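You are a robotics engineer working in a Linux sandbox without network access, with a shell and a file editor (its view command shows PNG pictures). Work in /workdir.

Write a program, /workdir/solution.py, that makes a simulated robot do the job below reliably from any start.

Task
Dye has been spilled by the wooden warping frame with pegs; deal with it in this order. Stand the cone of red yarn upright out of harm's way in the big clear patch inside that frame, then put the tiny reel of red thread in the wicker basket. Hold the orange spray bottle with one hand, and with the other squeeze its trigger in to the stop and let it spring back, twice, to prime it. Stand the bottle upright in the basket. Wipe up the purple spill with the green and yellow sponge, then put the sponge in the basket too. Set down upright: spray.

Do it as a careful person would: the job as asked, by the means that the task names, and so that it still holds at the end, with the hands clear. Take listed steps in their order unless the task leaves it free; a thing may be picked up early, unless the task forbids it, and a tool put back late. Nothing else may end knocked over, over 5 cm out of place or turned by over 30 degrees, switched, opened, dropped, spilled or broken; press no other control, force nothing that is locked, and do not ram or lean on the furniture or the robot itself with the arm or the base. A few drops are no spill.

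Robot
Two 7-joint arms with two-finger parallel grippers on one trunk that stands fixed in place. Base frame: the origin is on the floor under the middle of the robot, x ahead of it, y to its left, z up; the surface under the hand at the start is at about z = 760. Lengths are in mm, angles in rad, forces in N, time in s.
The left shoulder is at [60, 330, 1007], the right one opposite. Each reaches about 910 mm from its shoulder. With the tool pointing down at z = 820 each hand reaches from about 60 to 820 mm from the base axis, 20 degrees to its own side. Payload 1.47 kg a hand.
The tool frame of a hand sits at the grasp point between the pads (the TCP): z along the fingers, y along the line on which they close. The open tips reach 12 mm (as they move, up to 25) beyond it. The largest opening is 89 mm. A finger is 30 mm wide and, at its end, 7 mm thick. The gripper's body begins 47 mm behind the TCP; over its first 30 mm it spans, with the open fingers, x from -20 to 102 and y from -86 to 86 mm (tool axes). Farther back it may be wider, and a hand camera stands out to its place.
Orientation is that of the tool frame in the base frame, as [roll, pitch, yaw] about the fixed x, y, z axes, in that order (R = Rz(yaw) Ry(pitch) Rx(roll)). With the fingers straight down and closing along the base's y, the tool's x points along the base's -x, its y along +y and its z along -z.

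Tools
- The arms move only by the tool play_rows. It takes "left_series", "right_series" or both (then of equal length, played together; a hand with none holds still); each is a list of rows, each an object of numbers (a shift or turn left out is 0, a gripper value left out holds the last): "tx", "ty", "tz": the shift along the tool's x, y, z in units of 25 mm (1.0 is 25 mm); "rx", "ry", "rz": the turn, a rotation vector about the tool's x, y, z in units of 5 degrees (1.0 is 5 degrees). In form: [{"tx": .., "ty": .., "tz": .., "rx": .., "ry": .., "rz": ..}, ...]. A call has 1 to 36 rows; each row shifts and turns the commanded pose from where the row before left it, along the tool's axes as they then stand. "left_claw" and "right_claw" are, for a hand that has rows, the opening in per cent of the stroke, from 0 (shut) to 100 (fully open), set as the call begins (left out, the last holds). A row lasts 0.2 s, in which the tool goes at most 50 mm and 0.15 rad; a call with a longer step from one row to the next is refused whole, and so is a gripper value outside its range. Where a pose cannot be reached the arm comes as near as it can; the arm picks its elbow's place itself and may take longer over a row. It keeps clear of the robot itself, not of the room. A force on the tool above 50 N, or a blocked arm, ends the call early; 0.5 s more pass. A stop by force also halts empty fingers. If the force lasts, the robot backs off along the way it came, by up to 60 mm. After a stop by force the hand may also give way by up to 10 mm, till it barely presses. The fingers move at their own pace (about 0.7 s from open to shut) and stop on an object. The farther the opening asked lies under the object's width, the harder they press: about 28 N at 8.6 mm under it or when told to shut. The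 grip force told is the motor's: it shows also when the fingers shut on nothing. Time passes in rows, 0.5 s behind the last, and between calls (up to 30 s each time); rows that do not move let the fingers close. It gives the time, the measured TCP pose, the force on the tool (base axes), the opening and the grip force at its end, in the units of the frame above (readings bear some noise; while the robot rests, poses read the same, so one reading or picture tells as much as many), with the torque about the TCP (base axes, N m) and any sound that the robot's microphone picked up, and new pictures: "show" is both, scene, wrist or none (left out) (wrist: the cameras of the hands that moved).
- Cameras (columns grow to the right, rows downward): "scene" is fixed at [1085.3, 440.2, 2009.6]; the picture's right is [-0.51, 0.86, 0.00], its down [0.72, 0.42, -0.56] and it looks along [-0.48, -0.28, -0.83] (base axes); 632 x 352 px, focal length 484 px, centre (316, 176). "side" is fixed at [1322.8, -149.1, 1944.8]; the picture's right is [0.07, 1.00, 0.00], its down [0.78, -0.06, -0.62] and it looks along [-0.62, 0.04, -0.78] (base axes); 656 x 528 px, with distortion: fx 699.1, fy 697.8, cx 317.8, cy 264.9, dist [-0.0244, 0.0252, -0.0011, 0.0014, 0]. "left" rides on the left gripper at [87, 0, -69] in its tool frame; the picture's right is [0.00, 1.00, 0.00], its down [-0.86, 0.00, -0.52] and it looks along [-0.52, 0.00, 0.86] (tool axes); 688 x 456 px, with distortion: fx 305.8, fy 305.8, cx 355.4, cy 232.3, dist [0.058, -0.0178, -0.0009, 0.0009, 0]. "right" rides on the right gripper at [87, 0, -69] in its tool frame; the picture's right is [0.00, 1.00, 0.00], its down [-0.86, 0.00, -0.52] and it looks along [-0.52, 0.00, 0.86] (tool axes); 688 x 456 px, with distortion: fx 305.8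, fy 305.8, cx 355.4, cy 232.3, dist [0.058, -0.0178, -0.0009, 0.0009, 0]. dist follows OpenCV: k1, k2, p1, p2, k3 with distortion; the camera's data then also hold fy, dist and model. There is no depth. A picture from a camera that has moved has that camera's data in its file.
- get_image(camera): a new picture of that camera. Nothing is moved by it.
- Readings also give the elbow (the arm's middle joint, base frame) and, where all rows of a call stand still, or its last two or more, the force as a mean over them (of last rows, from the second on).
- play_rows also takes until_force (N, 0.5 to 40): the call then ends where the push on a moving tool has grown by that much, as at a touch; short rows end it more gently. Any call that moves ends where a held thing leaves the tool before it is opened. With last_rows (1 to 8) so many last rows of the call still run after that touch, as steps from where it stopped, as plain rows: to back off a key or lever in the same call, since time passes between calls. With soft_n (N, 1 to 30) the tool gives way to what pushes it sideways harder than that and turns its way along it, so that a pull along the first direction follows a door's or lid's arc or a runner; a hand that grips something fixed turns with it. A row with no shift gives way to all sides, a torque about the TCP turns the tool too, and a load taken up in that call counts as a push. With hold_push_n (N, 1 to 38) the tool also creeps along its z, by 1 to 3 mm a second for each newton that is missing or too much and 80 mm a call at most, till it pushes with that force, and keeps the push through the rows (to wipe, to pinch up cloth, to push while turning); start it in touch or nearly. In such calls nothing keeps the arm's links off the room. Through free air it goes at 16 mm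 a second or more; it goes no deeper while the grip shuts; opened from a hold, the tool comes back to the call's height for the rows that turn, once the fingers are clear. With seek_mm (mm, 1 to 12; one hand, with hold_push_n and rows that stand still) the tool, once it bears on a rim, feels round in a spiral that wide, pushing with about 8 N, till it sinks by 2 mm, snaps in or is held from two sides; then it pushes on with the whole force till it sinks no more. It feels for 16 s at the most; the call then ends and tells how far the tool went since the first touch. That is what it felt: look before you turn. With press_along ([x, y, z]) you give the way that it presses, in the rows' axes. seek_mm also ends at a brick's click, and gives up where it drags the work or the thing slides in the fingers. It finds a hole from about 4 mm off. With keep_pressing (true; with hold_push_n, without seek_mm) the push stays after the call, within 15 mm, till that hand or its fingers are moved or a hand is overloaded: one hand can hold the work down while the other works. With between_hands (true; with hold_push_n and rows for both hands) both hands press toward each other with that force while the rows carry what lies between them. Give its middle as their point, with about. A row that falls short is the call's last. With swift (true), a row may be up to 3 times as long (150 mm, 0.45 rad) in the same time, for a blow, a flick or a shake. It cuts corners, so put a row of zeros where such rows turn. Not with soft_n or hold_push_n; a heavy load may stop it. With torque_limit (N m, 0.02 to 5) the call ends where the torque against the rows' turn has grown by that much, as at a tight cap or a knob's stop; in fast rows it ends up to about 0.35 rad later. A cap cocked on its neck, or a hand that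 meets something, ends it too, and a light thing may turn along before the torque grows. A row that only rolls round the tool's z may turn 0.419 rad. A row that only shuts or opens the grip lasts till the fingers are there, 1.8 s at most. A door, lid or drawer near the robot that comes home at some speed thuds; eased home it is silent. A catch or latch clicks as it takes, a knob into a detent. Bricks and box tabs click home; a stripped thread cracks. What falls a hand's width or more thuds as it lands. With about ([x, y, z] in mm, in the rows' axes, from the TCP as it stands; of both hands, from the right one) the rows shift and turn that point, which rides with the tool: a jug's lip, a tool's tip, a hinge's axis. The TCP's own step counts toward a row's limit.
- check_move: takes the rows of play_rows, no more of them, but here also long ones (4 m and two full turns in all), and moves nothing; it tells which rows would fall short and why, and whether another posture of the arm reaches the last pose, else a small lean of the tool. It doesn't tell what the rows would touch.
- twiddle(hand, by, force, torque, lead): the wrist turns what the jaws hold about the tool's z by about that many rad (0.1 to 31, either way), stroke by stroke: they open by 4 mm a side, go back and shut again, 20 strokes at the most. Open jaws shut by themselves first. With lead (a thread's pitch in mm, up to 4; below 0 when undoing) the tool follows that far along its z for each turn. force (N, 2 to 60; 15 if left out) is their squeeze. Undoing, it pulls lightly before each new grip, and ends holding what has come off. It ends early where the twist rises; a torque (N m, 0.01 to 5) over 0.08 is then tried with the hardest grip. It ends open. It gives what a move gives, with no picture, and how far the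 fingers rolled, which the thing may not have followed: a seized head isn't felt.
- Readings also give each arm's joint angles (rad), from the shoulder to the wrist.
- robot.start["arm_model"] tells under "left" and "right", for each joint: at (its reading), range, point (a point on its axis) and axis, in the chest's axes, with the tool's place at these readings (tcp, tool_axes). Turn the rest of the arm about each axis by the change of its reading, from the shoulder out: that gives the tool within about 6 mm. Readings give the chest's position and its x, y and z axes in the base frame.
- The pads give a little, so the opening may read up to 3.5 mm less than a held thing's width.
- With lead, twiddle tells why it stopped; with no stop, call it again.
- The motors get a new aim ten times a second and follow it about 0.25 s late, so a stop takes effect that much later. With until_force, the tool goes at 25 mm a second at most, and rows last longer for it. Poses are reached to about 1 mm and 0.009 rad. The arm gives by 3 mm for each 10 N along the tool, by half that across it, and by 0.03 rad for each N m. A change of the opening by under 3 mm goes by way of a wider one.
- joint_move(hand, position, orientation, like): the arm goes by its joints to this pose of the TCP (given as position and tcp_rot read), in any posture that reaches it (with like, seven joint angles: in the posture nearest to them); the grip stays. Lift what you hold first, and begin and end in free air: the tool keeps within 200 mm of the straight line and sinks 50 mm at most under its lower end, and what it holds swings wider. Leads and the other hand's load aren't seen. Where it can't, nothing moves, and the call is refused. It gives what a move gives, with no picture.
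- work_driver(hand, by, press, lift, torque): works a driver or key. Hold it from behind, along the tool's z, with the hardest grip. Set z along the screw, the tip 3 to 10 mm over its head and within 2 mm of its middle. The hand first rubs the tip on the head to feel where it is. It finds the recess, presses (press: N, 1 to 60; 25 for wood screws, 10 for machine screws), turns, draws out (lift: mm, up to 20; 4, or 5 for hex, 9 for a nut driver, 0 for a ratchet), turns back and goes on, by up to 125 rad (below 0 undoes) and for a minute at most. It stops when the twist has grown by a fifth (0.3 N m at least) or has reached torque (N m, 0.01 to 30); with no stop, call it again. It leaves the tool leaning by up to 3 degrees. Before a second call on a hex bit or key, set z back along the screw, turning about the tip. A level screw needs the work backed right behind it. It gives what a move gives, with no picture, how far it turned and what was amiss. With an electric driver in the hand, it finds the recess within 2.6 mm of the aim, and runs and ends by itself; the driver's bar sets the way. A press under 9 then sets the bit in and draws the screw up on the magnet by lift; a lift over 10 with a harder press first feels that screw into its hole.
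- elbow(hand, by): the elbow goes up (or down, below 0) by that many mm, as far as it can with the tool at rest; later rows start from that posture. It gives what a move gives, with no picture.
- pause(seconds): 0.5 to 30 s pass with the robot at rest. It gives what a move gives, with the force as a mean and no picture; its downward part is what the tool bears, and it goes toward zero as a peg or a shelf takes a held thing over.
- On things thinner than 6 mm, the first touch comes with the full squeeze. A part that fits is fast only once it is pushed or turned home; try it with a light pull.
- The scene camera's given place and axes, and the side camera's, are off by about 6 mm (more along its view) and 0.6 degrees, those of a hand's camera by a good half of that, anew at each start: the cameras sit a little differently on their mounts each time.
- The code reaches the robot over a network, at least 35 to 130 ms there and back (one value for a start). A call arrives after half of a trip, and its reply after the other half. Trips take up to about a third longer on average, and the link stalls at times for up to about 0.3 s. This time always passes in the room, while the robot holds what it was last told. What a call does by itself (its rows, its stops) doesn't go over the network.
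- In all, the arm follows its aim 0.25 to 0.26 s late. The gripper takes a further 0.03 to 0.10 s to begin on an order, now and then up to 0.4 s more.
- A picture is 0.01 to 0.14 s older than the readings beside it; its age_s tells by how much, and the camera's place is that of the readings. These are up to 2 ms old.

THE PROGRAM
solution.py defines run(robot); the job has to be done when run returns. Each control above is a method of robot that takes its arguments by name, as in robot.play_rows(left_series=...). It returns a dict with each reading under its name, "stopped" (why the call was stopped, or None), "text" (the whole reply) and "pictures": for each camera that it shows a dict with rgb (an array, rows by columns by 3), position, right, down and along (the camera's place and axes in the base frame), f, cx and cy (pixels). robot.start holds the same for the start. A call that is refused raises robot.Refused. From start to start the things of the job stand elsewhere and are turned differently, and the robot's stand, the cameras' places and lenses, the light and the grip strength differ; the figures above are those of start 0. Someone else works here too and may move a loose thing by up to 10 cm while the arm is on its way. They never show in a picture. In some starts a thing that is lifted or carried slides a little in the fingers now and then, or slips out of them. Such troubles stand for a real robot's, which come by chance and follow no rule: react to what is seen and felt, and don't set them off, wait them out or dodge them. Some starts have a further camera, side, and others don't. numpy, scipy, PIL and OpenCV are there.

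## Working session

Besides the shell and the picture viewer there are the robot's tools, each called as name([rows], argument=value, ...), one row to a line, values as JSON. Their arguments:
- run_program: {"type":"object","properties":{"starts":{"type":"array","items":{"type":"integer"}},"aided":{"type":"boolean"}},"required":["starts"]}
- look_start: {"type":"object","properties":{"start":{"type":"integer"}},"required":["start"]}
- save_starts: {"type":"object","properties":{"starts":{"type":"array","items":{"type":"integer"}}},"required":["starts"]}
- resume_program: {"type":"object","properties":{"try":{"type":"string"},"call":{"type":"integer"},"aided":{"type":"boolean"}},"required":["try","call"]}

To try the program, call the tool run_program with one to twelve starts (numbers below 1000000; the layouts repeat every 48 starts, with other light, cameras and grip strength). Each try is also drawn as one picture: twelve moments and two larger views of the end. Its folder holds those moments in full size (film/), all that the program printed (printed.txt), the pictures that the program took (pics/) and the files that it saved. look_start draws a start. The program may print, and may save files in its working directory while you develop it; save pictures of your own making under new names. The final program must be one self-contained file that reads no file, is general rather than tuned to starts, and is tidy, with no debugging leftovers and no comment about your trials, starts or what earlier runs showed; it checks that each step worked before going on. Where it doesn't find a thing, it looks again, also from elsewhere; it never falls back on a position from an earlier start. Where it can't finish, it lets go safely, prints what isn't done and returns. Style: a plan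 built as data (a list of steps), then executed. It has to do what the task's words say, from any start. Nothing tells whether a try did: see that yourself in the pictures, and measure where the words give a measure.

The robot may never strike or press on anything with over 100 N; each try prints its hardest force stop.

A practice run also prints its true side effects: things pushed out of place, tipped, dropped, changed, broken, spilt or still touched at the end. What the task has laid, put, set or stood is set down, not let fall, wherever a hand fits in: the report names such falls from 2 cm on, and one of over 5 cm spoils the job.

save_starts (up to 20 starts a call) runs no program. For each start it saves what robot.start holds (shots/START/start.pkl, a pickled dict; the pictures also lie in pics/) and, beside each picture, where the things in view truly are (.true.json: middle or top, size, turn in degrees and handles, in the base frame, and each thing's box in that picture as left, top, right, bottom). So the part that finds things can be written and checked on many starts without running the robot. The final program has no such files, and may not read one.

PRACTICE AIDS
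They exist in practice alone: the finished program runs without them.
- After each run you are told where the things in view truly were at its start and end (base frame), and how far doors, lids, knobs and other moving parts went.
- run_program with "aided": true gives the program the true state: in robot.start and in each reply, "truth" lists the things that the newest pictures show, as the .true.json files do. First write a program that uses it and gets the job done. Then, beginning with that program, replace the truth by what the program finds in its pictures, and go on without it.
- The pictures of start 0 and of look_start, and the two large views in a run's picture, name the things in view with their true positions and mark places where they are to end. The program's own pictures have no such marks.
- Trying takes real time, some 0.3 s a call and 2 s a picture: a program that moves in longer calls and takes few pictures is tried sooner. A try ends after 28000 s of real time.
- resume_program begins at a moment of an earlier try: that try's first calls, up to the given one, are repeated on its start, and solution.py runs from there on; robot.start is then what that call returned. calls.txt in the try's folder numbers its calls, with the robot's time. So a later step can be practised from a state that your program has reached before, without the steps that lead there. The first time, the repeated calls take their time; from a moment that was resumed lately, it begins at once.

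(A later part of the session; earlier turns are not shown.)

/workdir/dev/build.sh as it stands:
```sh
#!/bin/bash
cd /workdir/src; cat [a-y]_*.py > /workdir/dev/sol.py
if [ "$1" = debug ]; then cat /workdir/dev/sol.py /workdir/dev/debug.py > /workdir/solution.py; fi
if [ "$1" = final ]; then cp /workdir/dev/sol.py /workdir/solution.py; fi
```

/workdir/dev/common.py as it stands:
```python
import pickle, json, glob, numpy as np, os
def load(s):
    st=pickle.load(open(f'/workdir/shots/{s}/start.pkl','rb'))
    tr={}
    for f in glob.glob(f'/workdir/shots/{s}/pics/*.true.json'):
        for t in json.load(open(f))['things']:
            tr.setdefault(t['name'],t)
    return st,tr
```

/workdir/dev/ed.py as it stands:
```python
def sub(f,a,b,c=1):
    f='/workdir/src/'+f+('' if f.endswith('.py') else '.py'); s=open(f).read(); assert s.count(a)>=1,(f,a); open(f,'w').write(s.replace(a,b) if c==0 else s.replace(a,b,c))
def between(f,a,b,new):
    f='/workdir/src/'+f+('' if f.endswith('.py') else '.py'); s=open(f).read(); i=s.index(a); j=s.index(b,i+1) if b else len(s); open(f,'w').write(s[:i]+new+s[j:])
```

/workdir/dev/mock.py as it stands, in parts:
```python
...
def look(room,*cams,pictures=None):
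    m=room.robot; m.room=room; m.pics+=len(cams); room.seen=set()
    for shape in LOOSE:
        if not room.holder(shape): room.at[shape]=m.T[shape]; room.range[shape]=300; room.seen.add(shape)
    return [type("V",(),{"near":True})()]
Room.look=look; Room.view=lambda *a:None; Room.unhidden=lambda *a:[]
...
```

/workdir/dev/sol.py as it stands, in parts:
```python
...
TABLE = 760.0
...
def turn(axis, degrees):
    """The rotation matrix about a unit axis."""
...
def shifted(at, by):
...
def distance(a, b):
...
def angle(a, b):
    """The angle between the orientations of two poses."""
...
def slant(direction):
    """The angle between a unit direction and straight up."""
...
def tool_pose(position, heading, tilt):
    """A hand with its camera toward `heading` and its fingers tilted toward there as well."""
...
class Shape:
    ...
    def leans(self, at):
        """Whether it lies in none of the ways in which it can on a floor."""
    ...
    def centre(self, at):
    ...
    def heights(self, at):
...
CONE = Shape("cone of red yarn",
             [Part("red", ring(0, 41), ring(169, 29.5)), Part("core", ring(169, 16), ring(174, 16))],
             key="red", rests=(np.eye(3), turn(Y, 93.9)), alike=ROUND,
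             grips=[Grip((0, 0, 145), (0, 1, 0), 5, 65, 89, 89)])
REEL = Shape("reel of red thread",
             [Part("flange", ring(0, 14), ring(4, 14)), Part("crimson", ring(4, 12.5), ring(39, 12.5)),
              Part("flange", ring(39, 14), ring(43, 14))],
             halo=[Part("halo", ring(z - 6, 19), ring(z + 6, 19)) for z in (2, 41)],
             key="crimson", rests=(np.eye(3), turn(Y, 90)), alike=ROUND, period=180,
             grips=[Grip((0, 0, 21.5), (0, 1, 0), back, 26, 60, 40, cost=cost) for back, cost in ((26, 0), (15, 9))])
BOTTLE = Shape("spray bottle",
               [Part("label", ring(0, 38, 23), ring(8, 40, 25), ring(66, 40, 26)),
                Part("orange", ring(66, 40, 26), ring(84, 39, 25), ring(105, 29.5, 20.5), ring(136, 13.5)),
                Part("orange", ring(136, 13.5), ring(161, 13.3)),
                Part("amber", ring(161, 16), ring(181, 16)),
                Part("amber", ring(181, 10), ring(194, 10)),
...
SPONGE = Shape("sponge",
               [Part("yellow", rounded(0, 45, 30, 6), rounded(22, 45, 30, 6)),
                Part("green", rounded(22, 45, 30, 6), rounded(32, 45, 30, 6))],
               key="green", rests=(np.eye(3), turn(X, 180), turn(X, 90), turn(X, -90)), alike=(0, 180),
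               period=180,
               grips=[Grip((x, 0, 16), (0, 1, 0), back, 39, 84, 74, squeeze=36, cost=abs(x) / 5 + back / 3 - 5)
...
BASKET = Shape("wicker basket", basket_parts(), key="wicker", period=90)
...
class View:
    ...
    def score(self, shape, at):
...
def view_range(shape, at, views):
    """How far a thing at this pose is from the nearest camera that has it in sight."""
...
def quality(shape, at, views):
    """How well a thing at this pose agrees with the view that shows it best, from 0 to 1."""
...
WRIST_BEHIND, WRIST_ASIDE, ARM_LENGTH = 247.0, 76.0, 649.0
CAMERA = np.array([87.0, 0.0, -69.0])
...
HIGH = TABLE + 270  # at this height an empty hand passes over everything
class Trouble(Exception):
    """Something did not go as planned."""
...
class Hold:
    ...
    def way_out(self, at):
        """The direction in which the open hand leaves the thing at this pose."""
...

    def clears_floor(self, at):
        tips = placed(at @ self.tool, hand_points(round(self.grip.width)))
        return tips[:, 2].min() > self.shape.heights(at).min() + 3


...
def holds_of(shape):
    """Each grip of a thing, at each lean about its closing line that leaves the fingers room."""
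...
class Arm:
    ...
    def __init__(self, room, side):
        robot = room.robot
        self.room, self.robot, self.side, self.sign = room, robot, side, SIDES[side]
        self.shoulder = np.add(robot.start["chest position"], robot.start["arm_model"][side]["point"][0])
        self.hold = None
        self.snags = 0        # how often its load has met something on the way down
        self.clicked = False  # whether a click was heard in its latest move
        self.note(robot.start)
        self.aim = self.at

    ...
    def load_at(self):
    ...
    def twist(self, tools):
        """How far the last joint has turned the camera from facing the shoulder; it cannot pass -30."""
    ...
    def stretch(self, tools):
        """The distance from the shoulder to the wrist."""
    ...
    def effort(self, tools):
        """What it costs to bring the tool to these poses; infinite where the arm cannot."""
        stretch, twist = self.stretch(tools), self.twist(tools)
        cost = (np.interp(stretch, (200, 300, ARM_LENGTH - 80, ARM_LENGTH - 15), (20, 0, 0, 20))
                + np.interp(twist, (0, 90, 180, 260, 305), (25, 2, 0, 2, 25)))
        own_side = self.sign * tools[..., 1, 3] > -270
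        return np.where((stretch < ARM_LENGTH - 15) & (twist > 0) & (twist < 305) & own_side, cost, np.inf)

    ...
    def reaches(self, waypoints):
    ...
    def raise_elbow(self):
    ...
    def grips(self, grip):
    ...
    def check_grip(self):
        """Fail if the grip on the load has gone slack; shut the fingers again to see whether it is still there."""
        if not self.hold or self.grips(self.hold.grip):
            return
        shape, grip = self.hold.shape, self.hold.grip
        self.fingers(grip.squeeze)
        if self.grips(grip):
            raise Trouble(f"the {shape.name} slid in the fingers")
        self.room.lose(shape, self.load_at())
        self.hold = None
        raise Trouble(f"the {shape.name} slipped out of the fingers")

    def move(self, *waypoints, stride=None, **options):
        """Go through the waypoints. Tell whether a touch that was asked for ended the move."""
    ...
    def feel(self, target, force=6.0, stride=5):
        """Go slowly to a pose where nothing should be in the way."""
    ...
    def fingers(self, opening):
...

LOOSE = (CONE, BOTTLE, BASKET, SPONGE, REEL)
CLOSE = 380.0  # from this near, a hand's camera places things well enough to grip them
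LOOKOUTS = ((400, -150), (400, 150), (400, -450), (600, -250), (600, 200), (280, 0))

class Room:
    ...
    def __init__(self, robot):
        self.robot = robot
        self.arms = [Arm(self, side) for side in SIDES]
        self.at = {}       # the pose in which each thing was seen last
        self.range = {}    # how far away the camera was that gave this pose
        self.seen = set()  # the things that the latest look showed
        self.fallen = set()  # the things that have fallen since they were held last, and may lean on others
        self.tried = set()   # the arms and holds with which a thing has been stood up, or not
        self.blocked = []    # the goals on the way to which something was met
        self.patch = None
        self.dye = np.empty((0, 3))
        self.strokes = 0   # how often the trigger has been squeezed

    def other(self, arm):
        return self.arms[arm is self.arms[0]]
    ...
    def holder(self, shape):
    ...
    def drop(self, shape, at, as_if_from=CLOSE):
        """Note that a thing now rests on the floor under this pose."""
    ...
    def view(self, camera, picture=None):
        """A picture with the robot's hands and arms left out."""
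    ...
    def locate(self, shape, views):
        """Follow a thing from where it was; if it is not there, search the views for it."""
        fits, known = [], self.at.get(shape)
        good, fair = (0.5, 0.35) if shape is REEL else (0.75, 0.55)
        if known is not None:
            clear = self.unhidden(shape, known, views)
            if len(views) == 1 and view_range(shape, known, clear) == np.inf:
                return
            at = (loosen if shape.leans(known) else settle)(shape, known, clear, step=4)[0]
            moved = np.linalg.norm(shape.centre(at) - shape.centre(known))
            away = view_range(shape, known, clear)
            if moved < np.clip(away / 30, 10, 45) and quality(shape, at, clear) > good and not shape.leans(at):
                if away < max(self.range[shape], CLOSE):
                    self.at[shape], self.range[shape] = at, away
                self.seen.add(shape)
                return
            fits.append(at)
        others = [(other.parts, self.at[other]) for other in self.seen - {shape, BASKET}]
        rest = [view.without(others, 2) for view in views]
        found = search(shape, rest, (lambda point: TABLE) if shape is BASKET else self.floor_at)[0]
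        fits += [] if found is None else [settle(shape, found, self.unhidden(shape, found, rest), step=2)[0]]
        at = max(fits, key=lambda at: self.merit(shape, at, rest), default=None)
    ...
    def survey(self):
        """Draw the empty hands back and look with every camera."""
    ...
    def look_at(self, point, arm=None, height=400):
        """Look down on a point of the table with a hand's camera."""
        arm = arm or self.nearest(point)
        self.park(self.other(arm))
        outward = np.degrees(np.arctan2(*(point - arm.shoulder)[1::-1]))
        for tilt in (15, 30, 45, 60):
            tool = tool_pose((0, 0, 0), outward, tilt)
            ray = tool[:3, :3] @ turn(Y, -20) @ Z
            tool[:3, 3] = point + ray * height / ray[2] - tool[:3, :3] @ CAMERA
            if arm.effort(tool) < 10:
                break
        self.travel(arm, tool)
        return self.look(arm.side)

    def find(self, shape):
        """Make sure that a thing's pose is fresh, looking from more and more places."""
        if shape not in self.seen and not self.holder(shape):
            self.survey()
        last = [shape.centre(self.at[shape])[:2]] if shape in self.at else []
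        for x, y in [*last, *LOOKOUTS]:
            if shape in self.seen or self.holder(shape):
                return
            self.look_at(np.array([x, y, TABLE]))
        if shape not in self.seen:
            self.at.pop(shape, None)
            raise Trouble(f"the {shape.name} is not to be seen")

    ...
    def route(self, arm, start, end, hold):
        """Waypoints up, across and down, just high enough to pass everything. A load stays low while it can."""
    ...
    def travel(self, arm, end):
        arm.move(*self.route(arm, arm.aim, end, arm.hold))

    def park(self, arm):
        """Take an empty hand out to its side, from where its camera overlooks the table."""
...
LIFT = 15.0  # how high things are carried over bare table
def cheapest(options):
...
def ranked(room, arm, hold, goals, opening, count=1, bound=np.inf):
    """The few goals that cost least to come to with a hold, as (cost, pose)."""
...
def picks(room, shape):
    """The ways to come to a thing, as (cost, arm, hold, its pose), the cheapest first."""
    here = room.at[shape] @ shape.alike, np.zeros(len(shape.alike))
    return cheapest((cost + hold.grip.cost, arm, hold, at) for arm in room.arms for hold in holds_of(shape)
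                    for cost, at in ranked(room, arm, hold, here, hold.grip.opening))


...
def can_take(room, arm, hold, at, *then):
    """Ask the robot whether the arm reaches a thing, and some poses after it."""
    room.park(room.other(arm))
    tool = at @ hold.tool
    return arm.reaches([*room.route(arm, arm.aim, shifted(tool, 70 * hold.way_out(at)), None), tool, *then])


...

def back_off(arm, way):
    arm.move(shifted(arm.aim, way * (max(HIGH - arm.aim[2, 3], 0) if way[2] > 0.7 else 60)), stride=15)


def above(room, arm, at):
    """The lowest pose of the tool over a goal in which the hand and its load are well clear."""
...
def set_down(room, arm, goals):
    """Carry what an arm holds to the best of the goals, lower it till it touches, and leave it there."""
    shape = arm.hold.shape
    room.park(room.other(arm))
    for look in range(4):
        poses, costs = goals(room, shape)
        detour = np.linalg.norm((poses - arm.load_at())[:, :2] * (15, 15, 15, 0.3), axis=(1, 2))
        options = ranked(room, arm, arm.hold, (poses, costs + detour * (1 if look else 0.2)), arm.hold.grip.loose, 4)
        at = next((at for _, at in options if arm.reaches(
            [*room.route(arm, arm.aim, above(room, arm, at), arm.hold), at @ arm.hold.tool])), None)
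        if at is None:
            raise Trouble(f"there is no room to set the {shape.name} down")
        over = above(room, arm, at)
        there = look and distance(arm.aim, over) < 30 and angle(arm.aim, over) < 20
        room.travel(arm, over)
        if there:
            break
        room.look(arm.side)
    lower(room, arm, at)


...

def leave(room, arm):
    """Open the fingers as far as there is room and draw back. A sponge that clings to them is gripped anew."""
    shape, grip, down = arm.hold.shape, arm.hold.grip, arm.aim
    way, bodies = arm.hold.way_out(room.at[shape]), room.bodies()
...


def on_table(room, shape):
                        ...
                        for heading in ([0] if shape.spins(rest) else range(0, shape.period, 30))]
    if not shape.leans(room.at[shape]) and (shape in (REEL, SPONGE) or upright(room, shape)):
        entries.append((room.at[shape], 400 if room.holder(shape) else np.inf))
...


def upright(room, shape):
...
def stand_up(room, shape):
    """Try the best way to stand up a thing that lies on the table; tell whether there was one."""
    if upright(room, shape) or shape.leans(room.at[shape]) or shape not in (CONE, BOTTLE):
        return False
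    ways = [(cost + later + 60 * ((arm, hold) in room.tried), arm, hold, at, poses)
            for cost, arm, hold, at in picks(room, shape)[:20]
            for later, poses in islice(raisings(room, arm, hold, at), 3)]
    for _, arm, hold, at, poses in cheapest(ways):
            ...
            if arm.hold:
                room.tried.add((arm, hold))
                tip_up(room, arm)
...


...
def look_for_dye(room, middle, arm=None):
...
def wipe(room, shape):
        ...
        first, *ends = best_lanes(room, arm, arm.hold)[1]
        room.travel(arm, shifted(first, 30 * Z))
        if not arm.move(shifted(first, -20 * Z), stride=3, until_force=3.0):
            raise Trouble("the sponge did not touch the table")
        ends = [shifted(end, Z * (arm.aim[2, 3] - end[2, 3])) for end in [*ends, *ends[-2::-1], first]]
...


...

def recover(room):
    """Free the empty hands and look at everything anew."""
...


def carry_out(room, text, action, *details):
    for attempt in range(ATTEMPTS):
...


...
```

```bash
cd /workdir/dev; grep -v " image " ../runs/021_start28/printed.txt | sed -E "s, <[a-z_]+\],],; s,STOP stopped in row [0-9]+ .[a-z]+ hand.: the force on the tool ch.*,TOUCH," | cut -c1-250 | awk '/== prime/{f=1} f{print; if(++c>45) exit}'; ls ../runs/021_start28/film
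```

```text
== prime the spray bottle
  #56 t=110 r 23r  at [351, -510, 1103] tilt 0 w 50.2 g 0 F [0.2, -0.2, -1.5] el [-46, -368, 1283] [move <travel]  
     look ('scene', 'left', 'right') 0.3s: cone[796, 54, 847] e[-1, -3, 0]; bottle[462, -236, 872] e[-3, -4, 0] a-1; basket[435, 239, 804] e[-2, 0, 0] a0; sponge[365, 5, 776] e[3, 0, 0] a1; reel[488, 243, 790] e[1, 1, 0]  
  #61 t=113 r 2r {'right_claw': 78.7} at [351, -510, 1103] tilt 0 w 70.3 g 0 F [-0.3, -0.2, -0.5] el [-46, -368, 1283] [fingers <take]  
  #62 t=118 r 23r  at [458, -245, 1046] tilt 10 w 70.3 g 0 F [0.1, 0.3, 0.8] el [46, -432, 1286] [move <travel]  
     look ('right',) 0.6s: bottle[464, -235, 872] e[-1, -3, 0] a-0  
  #64 t=119 r 1r  at [461, -244, 1046] tilt 10 w 70.3 g 0 F [0.2, 0.2, -0.3] el [44, -434, 1288] [move <take]  
  #65 t=121 r 5r {'until_force': 6.0} at [461, -245, 1019] tilt 10 w 70.3 g 0 F [-0.3, -0.3, -0.1] el [51, -434, 1288] [move <feel]  
     look ('right',) 0.1s: bottle[465, -237, 872] e[0, -5, 0] a2  
  #67 t=123 r 10r {'until_force': 6.0} at [462, -247, 974] tilt 10 w 70.3 g 0 F [-0.3, 0.5, -0.5] el [55, -424, 1288] [move <feel]  
     look ('right',) 0.1s: bottle[468, -234, 872] e[3, -2, 0] a5  
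  #69 t=124 r 1r {'until_force': 6.0} at [466, -244, 975] tilt 10 w 70.3 g 0 F [-0.5, -0.3, -0.3] el [58, -424, 1289] [move <feel]  
  #70 t=126 r 2r {'right_claw': 0.0} at [465, -244, 975] tilt 10 w 24.2 g 24 F [-1.9, -0.3, 0.6] el [59, -419, 1291] [fingers <take]  
  #71 t=127 r 3r  at [464, -244, 993] tilt 10 w 24.2 g 23 F [0.4, 0.0, -4.6] el [57, -428, 1286] [move <take_for]  
  #73 t=130 r 13r  at [500, 6, 996] tilt 10 w 26.3 g 24 F [-0.1, -0.3, 6.4] el [118, -254, 1288] [move <travel]  
     refit d[-36, -20, 9] a13
     look ('right',) 0.2s: bottle*[475, -10, 903] sl13 e[-10, 19, 29] Tsl14; basket[435, 239, 804] e[-2, 0, 0] a0; sponge[364, 6, 776] e[2, 1, 0] a-2; reel[487, 235, 790] e[0, -7, 0] HOLD CHANGED 
  #76 t=133 r 8r  at [519, 12, 1006] tilt 25 w 24.1 g 24 F [0.6, 0.3, 23.9] el [107, -286, 1298] [move <travel]  
prime the spray bottle: the right arm fell short
     look ('scene', 'left', 'right') 0.4s: cone[796, 54, 847] e[-1, -3, 0]; bottle*[514, 11, 908] e[-17, -11, 28] Tsl16; basket[435, 239, 804] e[-2, 0, 0] a0; sponge[364, 6, 776] e[2, 1, 0] a-2; reel[487, 235, 790] e[0, -7, 0]  
  #81 t=136 r 4r  at [516, 13, 984] tilt 23 w 24.1 g 25 F [-1.3, 0.3, 22.9] el [110, -278, 1295] [move <travel]  
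     refit d[23, 13, 1] a16
     look ('right',) 0.2s: bottle*[531, 23, 888] sl16 e[2, 1, 8] Tsl17; basket[435, 239, 804] e[-2, 0, 0] a0; reel[488, 235, 790] e[1, -7, 0] HOLD CHANGED 
  #84 t=138 r 6r  at [514, 11, 979] tilt 6 w 24.1 g 24 F [-2.0, -1.4, 22.4] el [133, -226, 1274] [move <travel]  
  #85 t=140 r 15r {'until_force': 3.0} at [516, 12, 976] tilt 6 w 24.1 g 24 F [0.2, 0.1, -3.9] el [132, -224, 1275] [move <lower] TOUCH
  #86 t=141 r 2r {'right_claw': 78.7} at [515, 12, 976] tilt 6 w 70.0 g 0 F [0.6, 0.1, -0.1] el [132, -224, 1275] [fingers <let_go]  
  #87 t=142 r 4r  at [515, 12, 1030] tilt 6 w 70.0 g 0 F [0.0, 0.6, 0.3] el [130, -234, 1278] [move <back_off]  
     look ('right',) 0.6s: bottle[546, 33, 872] e[-4, -2, 0] a-1; basket[435, 239, 804] e[-2, 0, 0] a0; sponge[364, 6, 776] e[2, 1, 0] a-2; reel[488, 235, 790] e[1, -7, 0]  
  #89 t=148 r 19r  at [349, -512, 1101] tilt 0 w 70.0 g 0 F [0.5, 0.3, 0.0] el [-61, -443, 1257] [move <travel]  
  #90 elbow {'hand': 'right', 'by': 34.90000000000009} -> [-42, -356, 1287] 
  #92 t=150 l 2r {'left_claw': 78.7} at [348, 511, 1099] tilt 0 w 69.7 g 0 F [-0.8, -0.4, -0.8] el [-36, 338, 1286] [fingers <take]  
  #93 t=154 l 17r  at [531, 27, 1043] tilt 20 w 69.7 g 0 F [0.1, 1.4, -0.2] el [147, 278, 1287] [move <travel]  
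     look ('left',) 0.1s: bottle[546, 33, 872] e[-4, -2, 0] a-1; basket[435, 239, 804] e[-2, 0, 0] a0; sponge[364, 6, 776] e[2, 1, 0] a-2; reel[488, 235, 790] e[1, -7, 0]  
  #95 t=155 l 1r  at [537, 28, 1043] tilt 20 w 69.7 g 0 F [-0.2, 0.9, -0.2] el [149, 276, 1285] [move <take]  
  #96 t=157 l 5r {'until_force': 6.0} at [537, 28, 1019] tilt 20 w 69.7 g 0 F [0.2, 0.7, 0.5] el [153, 277, 1286] [move <feel]  
     look ('left',) 0.1s: bottle[550, 30, 872] e[0, -5, 0] a0; basket[435, 239, 804] e[-2, 0, 0] a0; sponge[364, 6, 776] e[2, 1, 0] a-2; reel[488, 235, 790] e[1, -7, 0]  
  #98 t=160 l 10r {'until_force': 6.0} at [540, 22, 974] tilt 20 w 69.7 g 0 F [-0.6, 0.4, 0.2] el [166, 273, 1279] [move <feel]  
     look ('left',) 0.3s: bottle[550, 30, 872] e[0, -5, 0] a-0; basket[435, 239, 804] e[-2, 0, 0] a0; sponge[362, -1, 776] e[0, -6, 0] a1; reel[488, 235, 790] e[1, -7, 0]  
  #100 t=161 l 2r {'left_claw': 0.0} at [540, 23, 974] tilt 20 w 23.9 g 24 F [-0.6, 0.3, 0.9] el [166, 273, 1279] [fingers <take]  
  #101 t=162 l 3r  at [540, 23, 991] tilt 20 w 23.9 g 24 F [0.2, 0.3, -5.7] el [163, 272, 1282] [move <take_for]  
  #102 t=165 l 11r  at [399, -100, 990] tilt 20 w 23.9 g 24 F [-1.1, -0.6, -5.4] el [118, 268, 1293] [move <travel]  
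  #103 t=167 r 2r {'right_claw': 100.0} at [349, -512, 1101] tilt 0 w 88.7 g 0 F [-0.4, -0.6, 0.6] el [-44, -357, 1284] [fingers <prime]  
  #104 t=170 r 17r  at [415, -189, 932] tilt 90 w 88.7 g 0 F [0.1, -0.1, 0.5] el [194, -314, 1275] [move <prime]  
     refit d[2, 0, 0] a1
  #106 t=172 r 3r  at [416, -160, 931] tilt 90 w 88.7 g 0 F [0.4, -0.2, 0.8] el [188, -309, 1274] [move <prime]  
  #107 t=175 r 12r {'until_force': 6.0} at [415, -99, 932] tilt 90 w 88.7 g 0 F [0.8, -0.6, -0.8] el [178, -299, 1282] [move <feel]  
00_0s.png
01_21s.png
02_50s.png
03_66s.png
04_98s.png
05_118s.png
06_141s.png
07_171s.png
08_211s.png
09_254s.png
10_320s.png
11_362s.png
```

```bash
cd /workdir/dev; grep -v " image " ../runs/021_start34/printed.txt | sed -E "s, <[a-z_]+\],],; s,STOP stopped in row [0-9]+ .[a-z]+ hand.: the force on the tool ch.*,TOUCH,; s/ el \[[^]]*\]//" | cut -c1-250 | awk '/== put the sponge/{f=1} f{print; if(++c>60) exit}' | tail -32; ls ../runs/021_start34/pics | tail -22 | tr '\n' ' '
```

```text
  #161 t=296 l 18r  at [416, 195, 1050] tilt 2 w 37.3 g 5 F [0.1, 0.4, -0.3] [move <travel]  
     look ('left',) 0.1s: basket[390, 220, 804] e[9, 2, 0] a0; sponge*[407, 205, 1027] sl8 e[6, -6, 9]; reel[428, 249, 790] e[3, -7, 0]  
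  #164 t=299 l 6r  at [409, 188, 1053] tilt 2 w 37.3 g 5 F [-0.2, -0.6, -0.1] [move <travel]  
  #165 t=307 l 36r {'until_force': 4.0} at [410, 189, 877] tilt 2 w 37.3 g 5 F [0.3, 0.0, 0.5] [move <lower]  
  #166 t=309 l 7r {'until_force': 4.0} at [409, 190, 843] tilt 2 w 37.1 g 4 F [0.6, -0.2, 1.3] [move <lower]  
  #167 t=312 l 25r {'until_force': 3.0} at [409, 189, 825] tilt 2 w 37.1 g 4 F [0.7, 0.1, 2.5] [move <lower] TOUCH
  #168 t=314 l 2r {'left_claw': 88.8} at [408, 190, 825] tilt 2 w 79.4 g 0 F [-0.4, -0.2, -1.2] [fingers <let_go]  
  #169 t=316 l 7r  at [409, 189, 880] tilt 2 w 79.4 g 0 F [-0.3, 0.0, 0.1] [move <leave]  
  #171 t=319 l 13r {'until_force': 8.0} at [409, 190, 817] tilt 2 w 79.4 g 0 F [0.5, 0.3, 0.6] [move <leave]  
  #172 t=320 l 2r {'left_claw': 50.6} at [409, 190, 818] tilt 2 w 47.1 g 6 F [0.3, -0.4, 1.9] [fingers <leave]  
  #173 t=322 l 2r {'left_claw': 88.8} at [409, 190, 817] tilt 2 w 79.0 g 0 F [0.0, 0.0, 0.5] [fingers <leave]  
  #174 t=324 l 8r  at [409, 190, 881] tilt 2 w 79.0 g 0 F [0.2, 1.1, -0.2] [move <leave]  
  #176 t=328 l 13r {'until_force': 8.0} at [408, 190, 818] tilt 2 w 79.0 g 0 F [0.4, 0.1, -0.6] [move <leave]  
  #177 t=329 l 2r {'left_claw': 50.6} at [408, 190, 818] tilt 2 w 47.1 g 5 F [0.6, -0.1, 2.0] [fingers <leave]  
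  #178 t=330 l 2r {'left_claw': 88.8} at [408, 190, 818] tilt 2 w 79.2 g 0 F [-1.1, -0.2, -0.9] [fingers <leave]  
  #179 t=333 l 8r  at [409, 190, 882] tilt 2 w 79.2 g 0 F [0.0, 0.7, 0.0] [move <leave]  
  #181 t=336 l 13r {'until_force': 8.0} at [409, 190, 820] tilt 2 w 79.2 g 0 F [-0.1, 1.4, -0.4] [move <leave]  
  #182 t=337 l 2r {'left_claw': 50.6} at [409, 190, 821] tilt 2 w 46.7 g 5 F [-0.4, -0.5, 2.1] [fingers <leave]  
  #183 t=339 l 2r {'left_claw': 88.8} at [409, 190, 820] tilt 2 w 78.7 g 0 F [-0.5, 0.5, 0.1] [fingers <leave]  
  #184 t=342 l 14r  at [408, 190, 1028] tilt 2 w 78.7 g 0 F [0.1, 0.1, -0.8] [move <back_off]  
     look ('left',) 0.5s: bottle[339, 245, 880] e[0, -6, 0] a2; basket[383, 209, 804] e[2, -9, 0] a0; sponge[399, 200, 784] e[2, -7, -24] a0; reel[427, 249, 790] e[2, -7, 0]  
   done cpu 3s dye 0 patch [800, 59, 760]
== see that all is still in place
  #186 t=348 l 22r  at [350, 511, 1102] tilt 0 w 78.7 g 0 F [0.7, -0.1, -0.2] [move <travel]  
     look ('scene', 'left', 'right') 0.9s: cone[802, 70, 847] e[6, 8, 0]; bottle[339, 245, 880] e[0, -6, 0] a2; basket[383, 209, 804] e[2, -9, 0] a0; sponge[367, 200, 784] e[-30, -7, -24] a17; reel[427, 249, 790] e[2, -7, 0]  
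  #190 t=353 l 17r  at [350, 223, 1021] tilt 15 w 78.7 g 0 F [0.7, -0.6, -0.2] [move <travel]  
     look ('left',) 0.3s: bottle[343, 248, 880] e[4, -3, 0] a-0; basket[387, 211, 804] e[6, -7, 0] a-1; sponge[405, 203, 784] e[8, -4, -24] a-4; reel[431, 251, 790] e[6, -5, 0]  
   done cpu 1s dye 0 patch [800, 59, 760]
  #192 t=358 l 17r  at [348, 510, 1100] tilt 0 w 78.7 g 0 F [0.8, 0.0, 0.2] [move <travel]  
The job is done.
----------------------------------------------------------------------------------------------------------------------------------------------------------------------------------------------------------------------------------------------------------
#192 The job is done.
189_left.json 189_left.png 190_right.json 190_right.png 194_left.json 194_left.png 203_left.json 203_left.png 208_left.json 208_left.png 214_left.json 214_left.png 219_left.json 219_left.png 222_scene.json 222_scene.png 223_left.json 223_left.png 224_right.json 224_right.png 226_left.json 226_left.png 
```

```bash
cd /workdir/dev; python3 - <<'E'
import cv2, numpy as np
d='../runs/021_start34/pics/'
ims=[cv2.imread(d+f+'.png') for f in ('194_left','203_left','208_left','214_left','219_left','226_left')]
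ims=[cv2.resize(i,(620,410)) for i in ims]
cv2.imwrite('r.png',np.vstack([np.hstack(ims[:3]),np.hstack(ims[3:])]))
E
```

```text
(no output)
```

View /workdir/dev/r.png

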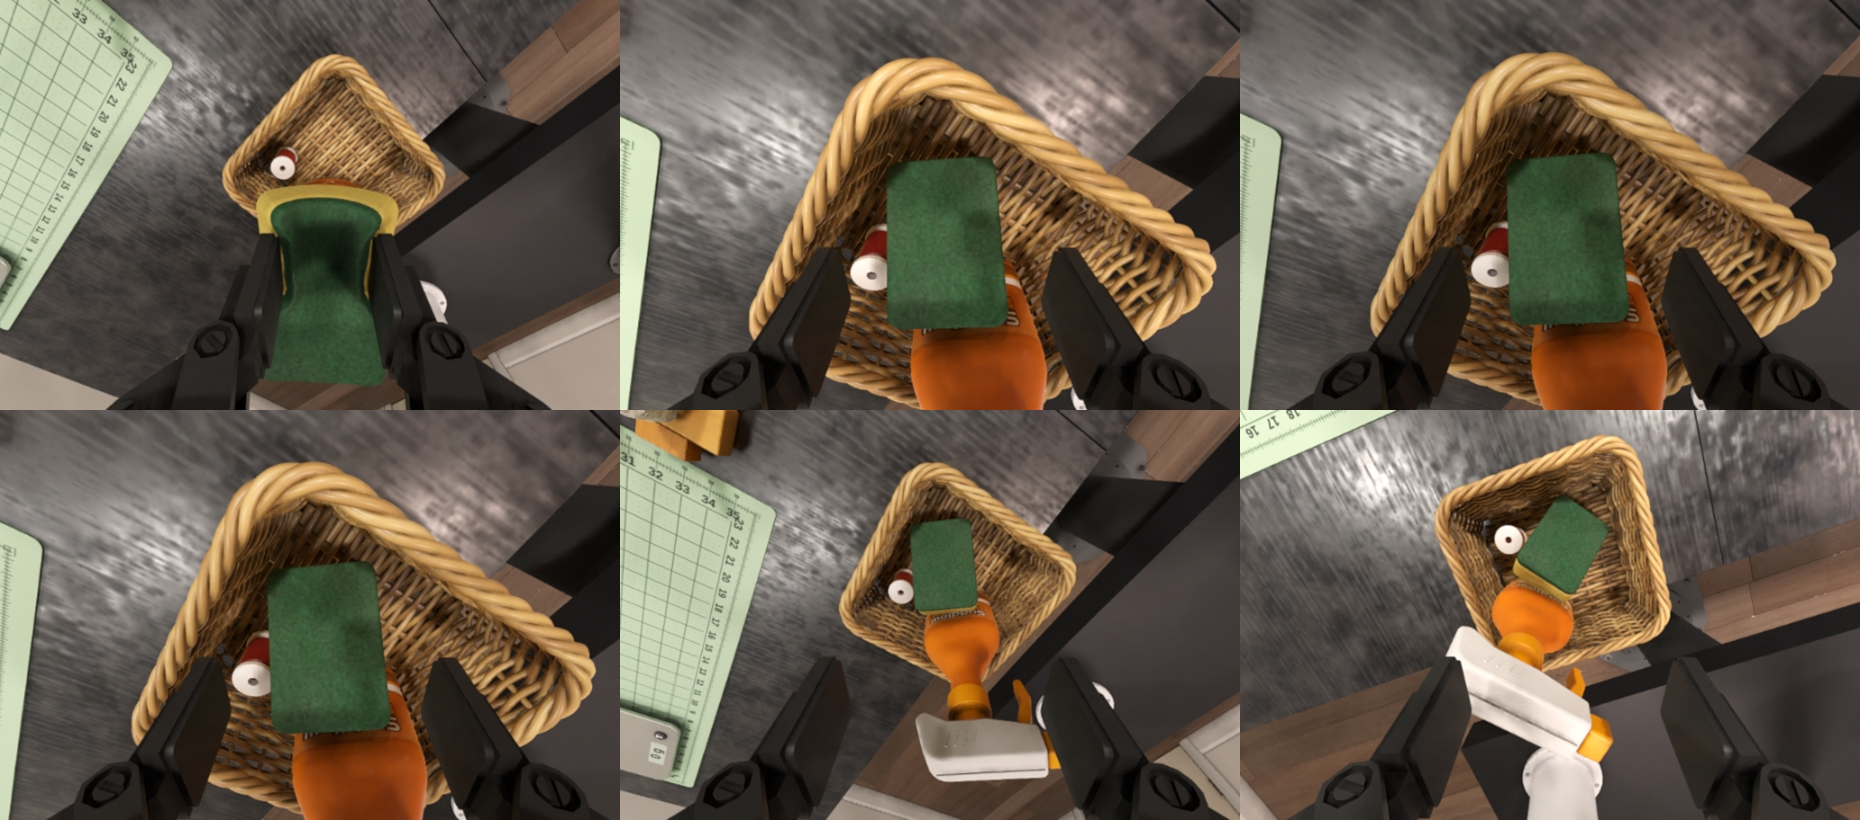

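```bash
cd /workdir/dev; cp -r ../src src_021; python3 - <<'E'
from ed import *
# --- holds and arms
sub('f_arm','''    def clears_floor(self, at):''','''    def clear_of(self, at):
        """The tool's pose from which the hand comes to the thing at this pose, and to which it draws back."""
        tool, way = at @ self.tool, self.way_out(at)
        return shifted(tool, way * (max(HIGH - tool[2, 3], 70) if way[2] > 0.7 else 70))

    def clears_floor(self, at):''')
sub('f_arm','''        self.snags = 0        # how often its load has met something on the way down
''','''        self.snags = 0        # how often its load could not be brought to a goal
        self.shaken = False   # whether its load has just slid or touched something
''')
sub('f_arm','''                + np.interp(twist, (0, 90, 180, 260, 305), (25, 2, 0, 2, 25)))
        own_side = self.sign * tools[..., 1, 3] > -270
        return np.where((stretch < ARM_LENGTH - 15) & (twist > 0) & (twist < 305) & own_side, cost, np.inf)''',
'''                + np.interp(twist, (0, 90, 180, 260, 305), (25, 2, 0, 2, 25))
                + np.interp(across, (50, 270), (0, 20)))
        return np.where((stretch < ARM_LENGTH - 15) & (twist > 0) & (twist < 305) & (across < 270), cost, np.inf)''')
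sub('f_arm','''        stretch, twist = self.stretch(tools), self.twist(tools)
''','''        stretch, twist, across = self.stretch(tools), self.twist(tools), -self.sign * tools[..., 1, 3]
''')
sub('f_arm','''        if self.grips(grip):
            raise Trouble(f"the {shape.name} slid in the fingers")''','''        if self.grips(grip):
            self.shaken = True
            raise Trouble(f"the {shape.name} slid in the fingers")''')
# --- room
sub('g_room','''LOOSE = (CONE, BOTTLE, BASKET, SPONGE, REEL)
''','''LOOSE = (CONE, BOTTLE, BASKET, SPONGE, REEL)
TALL = (CONE, BOTTLE)
''')
sub('g_room','''        self.tried = set()   # the arms and holds with which a thing has been stood up, or not
''','''        self.tried = []      # the arms and holds that had better not be tried again
''')
sub('g_room','''        self.strokes = 0   # how often the trigger has been squeezed
''','''        self.strokes = 0   # how often the trigger has been squeezed
        self.wipes = 0     # how often the sponge has been brought down on the spill
''')
sub('g_room','''            at = (loosen if shape.leans(known) else settle)(shape, known, clear, step=4)[0]
            moved = np.linalg.norm(shape.centre(at) - shape.centre(known))
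            away = view_range(shape, known, clear)
            if moved < np.clip(away / 30, 10, 45) and quality(shape, at, clear) > good and not shape.leans(at):
                if away < max(self.range[shape], CLOSE):
''','''            at, score = (loosen if shape.leans(known) else settle)(shape, known, clear, step=4)
            moved = np.linalg.norm(shape.centre(at) - shape.centre(known))
            away = view_range(shape, known, clear)
            telling = score - sum(view.score(shape, known) for view in clear) >= score * moved / shape.radius / 2
            at, moved = (at, moved) if telling else (known, 0)
            if moved < np.clip(away / 30, 10, 45) and quality(shape, at, clear) > good and not shape.leans(at):
                if telling and away < max(self.range[shape], CLOSE):
''')
between('g_room','''        for tilt in (15, 30, 45, 60):''','''    def find(self, shape):''','''        tools = []
        for tilt in (15, 30, 0, 45, -15, 60):
            tool = tool_pose((0, 0, 0), outward, tilt)
            ray = tool[:3, :3] @ turn(Y, -20) @ Z
            tools.append(shifted(tool, point + ray * height / ray[2] - tool[:3, :3] @ CAMERA))
        for tool in sorted(tools, key=lambda tool: max(arm.effort(tool), 6)):
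            if arm.effort(tool) < np.inf and arm.reaches(self.route(arm, arm.aim, tool, arm.hold)):
                self.travel(arm, tool)
                break
        return self.look(arm.side)

''')
sub('g_room','''        arm.move(*self.route(arm, arm.aim, end, arm.hold))
''','''        """Go to a pose by a free way. A tall load goes slowly, lest it drag its foot and be levered over."""
        care = {"until_force": 4.0} if arm.hold and arm.hold.shape in TALL else {}
        if arm.move(*self.route(arm, arm.aim, end, arm.hold), **care):
            arm.shaken = True
            raise Trouble(f"the {arm.hold.shape.name} touched something on its way")
''')
# --- carrying
sub('h_carry','''    here = room.at[shape] @ shape.alike, np.zeros(len(shape.alike))
    return cheapest((cost + hold.grip.cost, arm, hold, at) for arm in room.arms for hold in holds_of(shape)
''','''    def doubt(arm, hold):
        return 20 * sum(other is arm and tried.shape is shape and angle(tried.tool, hold.tool) < 15
                        for other, tried in room.tried)

    here = room.at[shape] @ shape.alike, np.zeros(len(shape.alike))
    return cheapest((cost + hold.grip.cost + doubt(arm, hold), arm, hold, at)
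                    for arm in room.arms for hold in holds_of(shape)
''')
between('h_carry','''    tool = at @ hold.tool
    return arm.reaches([*room.route(arm, arm.aim, shifted(tool, 70''','''def back_off(arm, way):''','''    return arm.reaches([*room.route(arm, arm.aim, hold.clear_of(at), None), at @ hold.tool, *then])


def come_to(room, arm, hold, at):
    """Come down on a thing, following it in the pictures; tell whether it was still there."""
    shape, tool, way = hold.shape, at @ hold.tool, hold.way_out(at)
    room.travel(arm, hold.clear_of(at))
    for look, back in enumerate((45, 0, 0)):
        room.look(arm.side)
        now = min(room.at[shape] @ shape.alike @ hold.tool, key=lambda other: angle(other, tool))
        if distance(now, tool) > (25 if back else 10) or angle(now, tool) > 15 or not (look or shape in room.seen):
            return False
        tool = now
        if back:
            arm.move(shifted(tool, way * ((arm.aim - tool)[:3, 3] @ way)))
        if distance(arm.at, shifted(tool, way * back)) > 2.5:
            arm.feel(shifted(tool, way * back))
    return True


def take(room, arm, hold, at):
    """Close on a thing. If it is not between the fingers, the hand draws back empty."""
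    room.park(room.other(arm))
    arm.fingers(hold.grip.opening)
    if come_to(room, arm, hold, at):
        arm.fingers(hold.grip.squeeze)
        if arm.grips(hold.grip):
            arm.hold, arm.snags, arm.shaken = hold, 0, False
            room.fallen.discard(hold.shape)
            return
        arm.fingers(hold.grip.opening)
        room.seen = set()
    room.tried.append((arm, hold))
    back_off(arm, hold.way_out(at))


''')
between('h_carry','''    shape = arm.hold.shape
    room.park(room.other(arm))
    for look in range(4):''','''        over = above(room, arm, at)
''','''    shape = arm.hold.shape

    def first_in_reach(options):
        return next((at for _, at in options if arm.reaches(
            [*room.route(arm, arm.aim, above(room, arm, at), arm.hold), at @ arm.hold.tool, arm.hold.clear_of(at)])), None)

    room.park(room.other(arm))
    for look in range(4):
        poses, costs = goals(room, shape)
        detour = np.linalg.norm((poses - arm.load_at())[:, :2] * (15, 15, 15, 0.3), axis=(1, 2))
        options = ranked(room, arm, arm.hold, (poses, costs + detour * (1 if look else 0.2)), arm.hold.grip.loose, 4)
        if (at := first_in_reach(options)) is None:
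            arm.raise_elbow()
            at = first_in_reach(options)
        if at is None:
            arm.snags += 1
            raise Trouble(f"there is no way to set the {shape.name} down")
''')
sub('h_carry','''def leave(room, arm):''','''def let_down(room, arm):
    """Lower what an arm holds right where it is till it touches, and leave it."""
    shape = arm.hold.shape
    arm.move(shifted(arm.aim, Z * (TABLE - 20 - shape.heights(arm.load_at()).min())), stride=3, until_force=3.0)
    room.drop(shape, arm.load_at())
    leave(room, arm)


def leave(room, arm):''')
sub('h_carry','shape not in (CONE, BOTTLE)','shape not in TALL')
sub('h_carry','(shape in (REEL, SPONGE) or upright(room, shape))','(shape not in TALL or upright(room, shape))')
sub('h_carry','''    ways = [(cost + later + 60 * ((arm, hold) in room.tried), arm, hold, at, poses)
            for cost, arm, hold, at in picks(room, shape)[:20]
''','''    ways = [(cost + later, arm, hold, at, poses) for cost, arm, hold, at in picks(room, shape)[:20]
''')
sub('h_carry','room.tried.add((arm, hold))','room.tried.append((arm, hold))')
# --- steps and plan
sub('i_steps','''    if not room.holder(shape):
        look_for_dye(''','''    if not room.wipes and not room.holder(shape):
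        look_for_dye(''')
sub('i_steps','''        room.travel(arm, shifted(first, 30 * Z))
''','''        room.travel(arm, shifted(first, 30 * Z))
        room.wipes += 1
''')
between('j_plan','def recover(room):','def carry_out','''def steady(room, arm):
    """Set a shaken load down, to grip it anew, if it is upright and just over the table; else lift it clear."""
    at, arm.shaken = arm.load_at(), False
    if arm.hold.shape.heights(at).min() < TABLE + 30 and slant(at[:3, 2]) < 8:
        let_down(room, arm)
    else:
        arm.move(shifted(arm.aim, LIFT * Z), stride=5)


def recover(room):
    """Free the hands and look at everything anew."""
    for arm in sorted(room.arms, key=lambda arm: bool(arm.hold)):
        with suppress(Trouble):
            if arm.hold and arm.shaken:
                steady(room, arm)
            elif not arm.hold and arm.at[2, 3] < HIGH:
                arm.fingers(max(arm.width, 55))
                back_off(arm, Z)
    if BASKET in room.at and not any(arm.hold for arm in room.arms):
        room.look_at(room.at[BASKET][:3, 3], height=350)
    room.survey()


''')
sub('j_plan','''                shape = arm.hold.shape
                arm.move(shifted(arm.aim, Z * (TABLE - 20 - shape.heights(arm.load_at()).min())),
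                         stride=4, until_force=3.0)
                room.drop(shape, arm.load_at())
                leave(room, arm)
''','''                let_down(room, arm)
''')
E
bash build.sh debug; python3 q11.py 021_start29 basket 156 144 86; sed -n 60,100p mock.py; cat msum.sh
```

```text
156 185_right.png old 22100 [0.99 0.48] new 22100 [0.99 0.48] true 21719 [0.99 0.48] 394
  seen True [-0. -2. -0.] [-0. -2. -0.]
144 172_right.png old 6310 [0.95 0.31] new 6542 [0.96 0.31] true 6341 [0.98 0.31] 447
  seen True [ 3. -1. -0.] [-0. -2. -0.]
86 /104_left.png old 42667 [0.96 0.85] new 43992 [0.98 0.85] true 43571 [0.98 0.85] 375
  seen True [-3. -2. -0.] [ 1.  1. -0.]
        if not room.holder(shape): room.at[shape]=m.T[shape]; room.range[shape]=300; room.seen.add(shape)
    return [type("V",(),{"near":True})()]
Room.look=look; Room.view=lambda *a:None; Room.unhidden=lambda *a:[]
def go(n):
    m=Mock(n)
    sol.search_frame=lambda v:m.T[FRAME]; sol.settle=lambda sh,at,*a,**k:(at,1); sol.fit=sol.settle; sol.quality=lambda *a:1
    sol.clear_patch=lambda f,v:(placed(f,np.array([124,92,0.])),100); sol.spill_in=lambda r,v:m.dye
    sol.ATTEMPTS=2; t=time.time(); run(m)
    B=inverse(m.T[BASKET])
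    print(n,f'{time.time()-t:.0f}s calls',m.calls,'rows',m.rowsn,'pics',m.pics,', '.join(x for x in m.log[:40] if 'puts' not in x),[(B@m.T[x])[:3,3].round().tolist() for x in (REEL,BOTTLE,SPONGE)],flush=True)
if __name__=='__main__':
    for n in range(int(sys.argv[1]),int(sys.argv[2])): go(n)
cat m0.txt m1.txt | grep -v "job is done" | sed -E 's/takes //g; s/\.0//g; s/calls [0-9]+ rows [0-9]+ pics [0-9]+//; s/\[\[.*\], \[(.*)\]\]/[\1]/; s/,0,(5|26|7)\)/)/g; s/, / /g; s/ at \[[^]]*\]//g' | cut -c1-150
```

```bash
cd /workdir/dev; (python3 mock.py 0 24 > m0.txt 2>&1 & python3 mock.py 24 48 > m1.txt 2>&1; wait); bash msum.sh
```

```text
0 13s  l cone(40) l reel(30) r spra(10) l spra(10) l spon(10,-15,25) [15 15 14]
1 12s  l cone(40) l reel(20) r spra(0) l spra(10) r spon(30,15,25) l spon(0,0,25) [18 -12 14]
2 16s  l cone(40) r reel(30) r spra(20) l spra(20) r spon(10,0,16) l spon(0,0,25) [21 21 8]
3 17s  l cone(40) l reel(20) r spra(10) l spra(10) r spon(0,0,16) l spon(0,-15,25) [-16 16 8]
4 14s  l cone(30) l reel(20) r spra(10) l spra(10) l spon(10,-15,25) [-15 15 14]
5 14s  l cone(20) l reel(20) r spra(35,0,17) l spra(10) l spon(0,0,25) [-14 -20 14]
6 14s  r cone(30) l reel(30) r spra(10) l spra(20) r spon(0,0,25) [-20 14 14]
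7 18s  l cone(40) l reel(20) r spra(10) l spra(20) r spon(0,0,16) l spon(0,0,25) [-21 21 8]
8 16s  l cone(40) r reel(30) r spra(10) l spra(10) r spon(0,0,16) l spon(0,0,25) [21 21 8]
9 17s  l cone(40) l reel(20) r spra(10) l spra(10) r spon(10,0,16) l spon(0,0,25) [-18 12 14]
10 13s  l cone(30) r reel(30) r spra(0) l spra(10) l spon(10,-15,25) [-15 -15 14]
11 18s  l cone(40) l reel(20) r spra(10) l spra(10) r spon(10,0,16) l spon(0,0,25) [21 21 8]
12 12s  l cone(30) l reel(20) r spra(0) l spra(10) l spon(10,-15,25) [-15 15 14]
13 14s  l cone(40) r reel(20) r spra(0) l spra(10) r spon(0,0,25) [21 21 8]
14 13s  l cone(30) l reel(20) r spra(10) l spra(10) l spon(10,-15,25) [-15 -15 14]
15 11s  l cone(40) l reel(20) r spra(20) l spra(10) l spon(10,-15,25) [15 -15 14]
16 10s  l cone(30) l reel(30) l spra(20) l spon(0,0,25) [21 21 8]
17 15s  l cone(40) l reel(20) r spra(10) l spra(20) r spon(10,0,16) l spon(0,0,25) [-18 12 14]
18 12s  l cone(30) l reel(20) r spra(0) l spra(10) l spon(0,0,25) [14 20 14]
19 13s  l cone(40) l reel(40) l spra(30) r spon(10,0,16) l spon(0,0,25) [21 -21 8]
20 12s  r cone(40) l reel(20) r spra(0) l spra(10) r spon(0,0,25) [-21 -21 8]
21 11s  l cone(20) l reel(20) r spra(10) l spra(10) l spon(0,0,25) [-14 -20 14]
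22 15s  r cone(30) l reel(20) r spra(10) l spra(10) r spon(0,0,25) [21 -21 8]
23 13s  l cone(20) l reel(20) r spra(0) l spra(10) l spon(0,0,25) [-20 14 14]
24 13s  l cone(40) l reel(20) r spra(10) l spra(10) l spon(10,-15,25) [15 15 14]
25 10s  r cone(40) r reel(20) r spra(10) l spra(20) r spon(0,0,25) [-21 -21 8]
26 13s  l cone(20) l reel(20) r spra(0) l spra(10) l spon(0,0,25) [-20 -14 14]
27 12s  l cone(40) r reel(20) r spra(0) l spra(10) l spon(10,-15,25) [15 15 14]
28 18s  l cone(40) r reel(40) r spra(10) l spra(20) r spon(10,0,16) l spon(0,0,25) [21 21 8]
29 18s  r cone(40) l reel(20) r spra(10) l spra(10) r spon(0,0,16) l spon(0,-15,25) [16 16 8]
30 13s  r cone(40) r reel(20) r spra(0) l spra(10) r spon(0,0,25) [-14 20 14]
31 14s  l cone(30) l reel(20) l spra(30) l spon(0,0,25) [20 -14 14]
32 17s  l cone(40) l reel(20) r spra(0) l spra(20) r spon(10,0,16) l spon(0,-15,25) [-16 -16 8]
33 14s  l cone(30) l reel(20) r spra(0) l spra(10) l spon(0,-15,25) [16 16 8]
34 13s  l cone(40) r reel(40) r spra(20) l spra(10) r spon(0,0,25) [-20 -14 14]
35 13s  l cone(40) r reel(20) r spra(20) l spra(10) r spon(0,0,25) [-21 21 8]
36 15s  l cone(40) l reel(20) l spra(30) r spon(10,0,16) l spon(0,0,25) [-21 21 8]
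37 19s  l cone(30) l reel(20) r spra(10) l spra(10) r spon(10,0,16) l spon(0,0,25) [20 -14 14]
38 12s  l cone(20) r reel(10) l reel(20) l spra(0) l spon(0,0,25) [-21 -21 8]
39 14s  l cone(30) r reel(20) r spra(10) l spra(10) l spon(0,0,25) [14 -20 14]
40 16s  l cone(40) r reel(30) r spra(10) l spra(10) r spon(10,0,16) l spon(0,0,25) [-14 -20 14]
41 11s  l cone(40) l reel(20) r spra(10) l spra(10) l spon(10,-15,25) [-15 15 14]
42 11s  r cone(30) r reel(20) r spra(0) l spra(10) r spon(0,0,25) [-14 20 14]
43 14s  l cone(30) r reel(20) r spra(0) l spra(10) l spon(0,0,25) [14 -20 14]
44 15s  l cone(40) l reel(20) r spra(10) l spra(10) r spon(0,0,25) [20 -14 14]
45 12s  l cone(40) l reel(20) r spra(0) l spra(10) l spon(10,-15,25) [-15 -15 14]
46 12s  l cone(20) l reel(30) l spra(10) l spon(0,0,25) [-14 -20 14]
47 13s  l cone(40) l reel(20) r spra(0) l spra(20) l spon(10,-15,25) [-15 -15 14]
```

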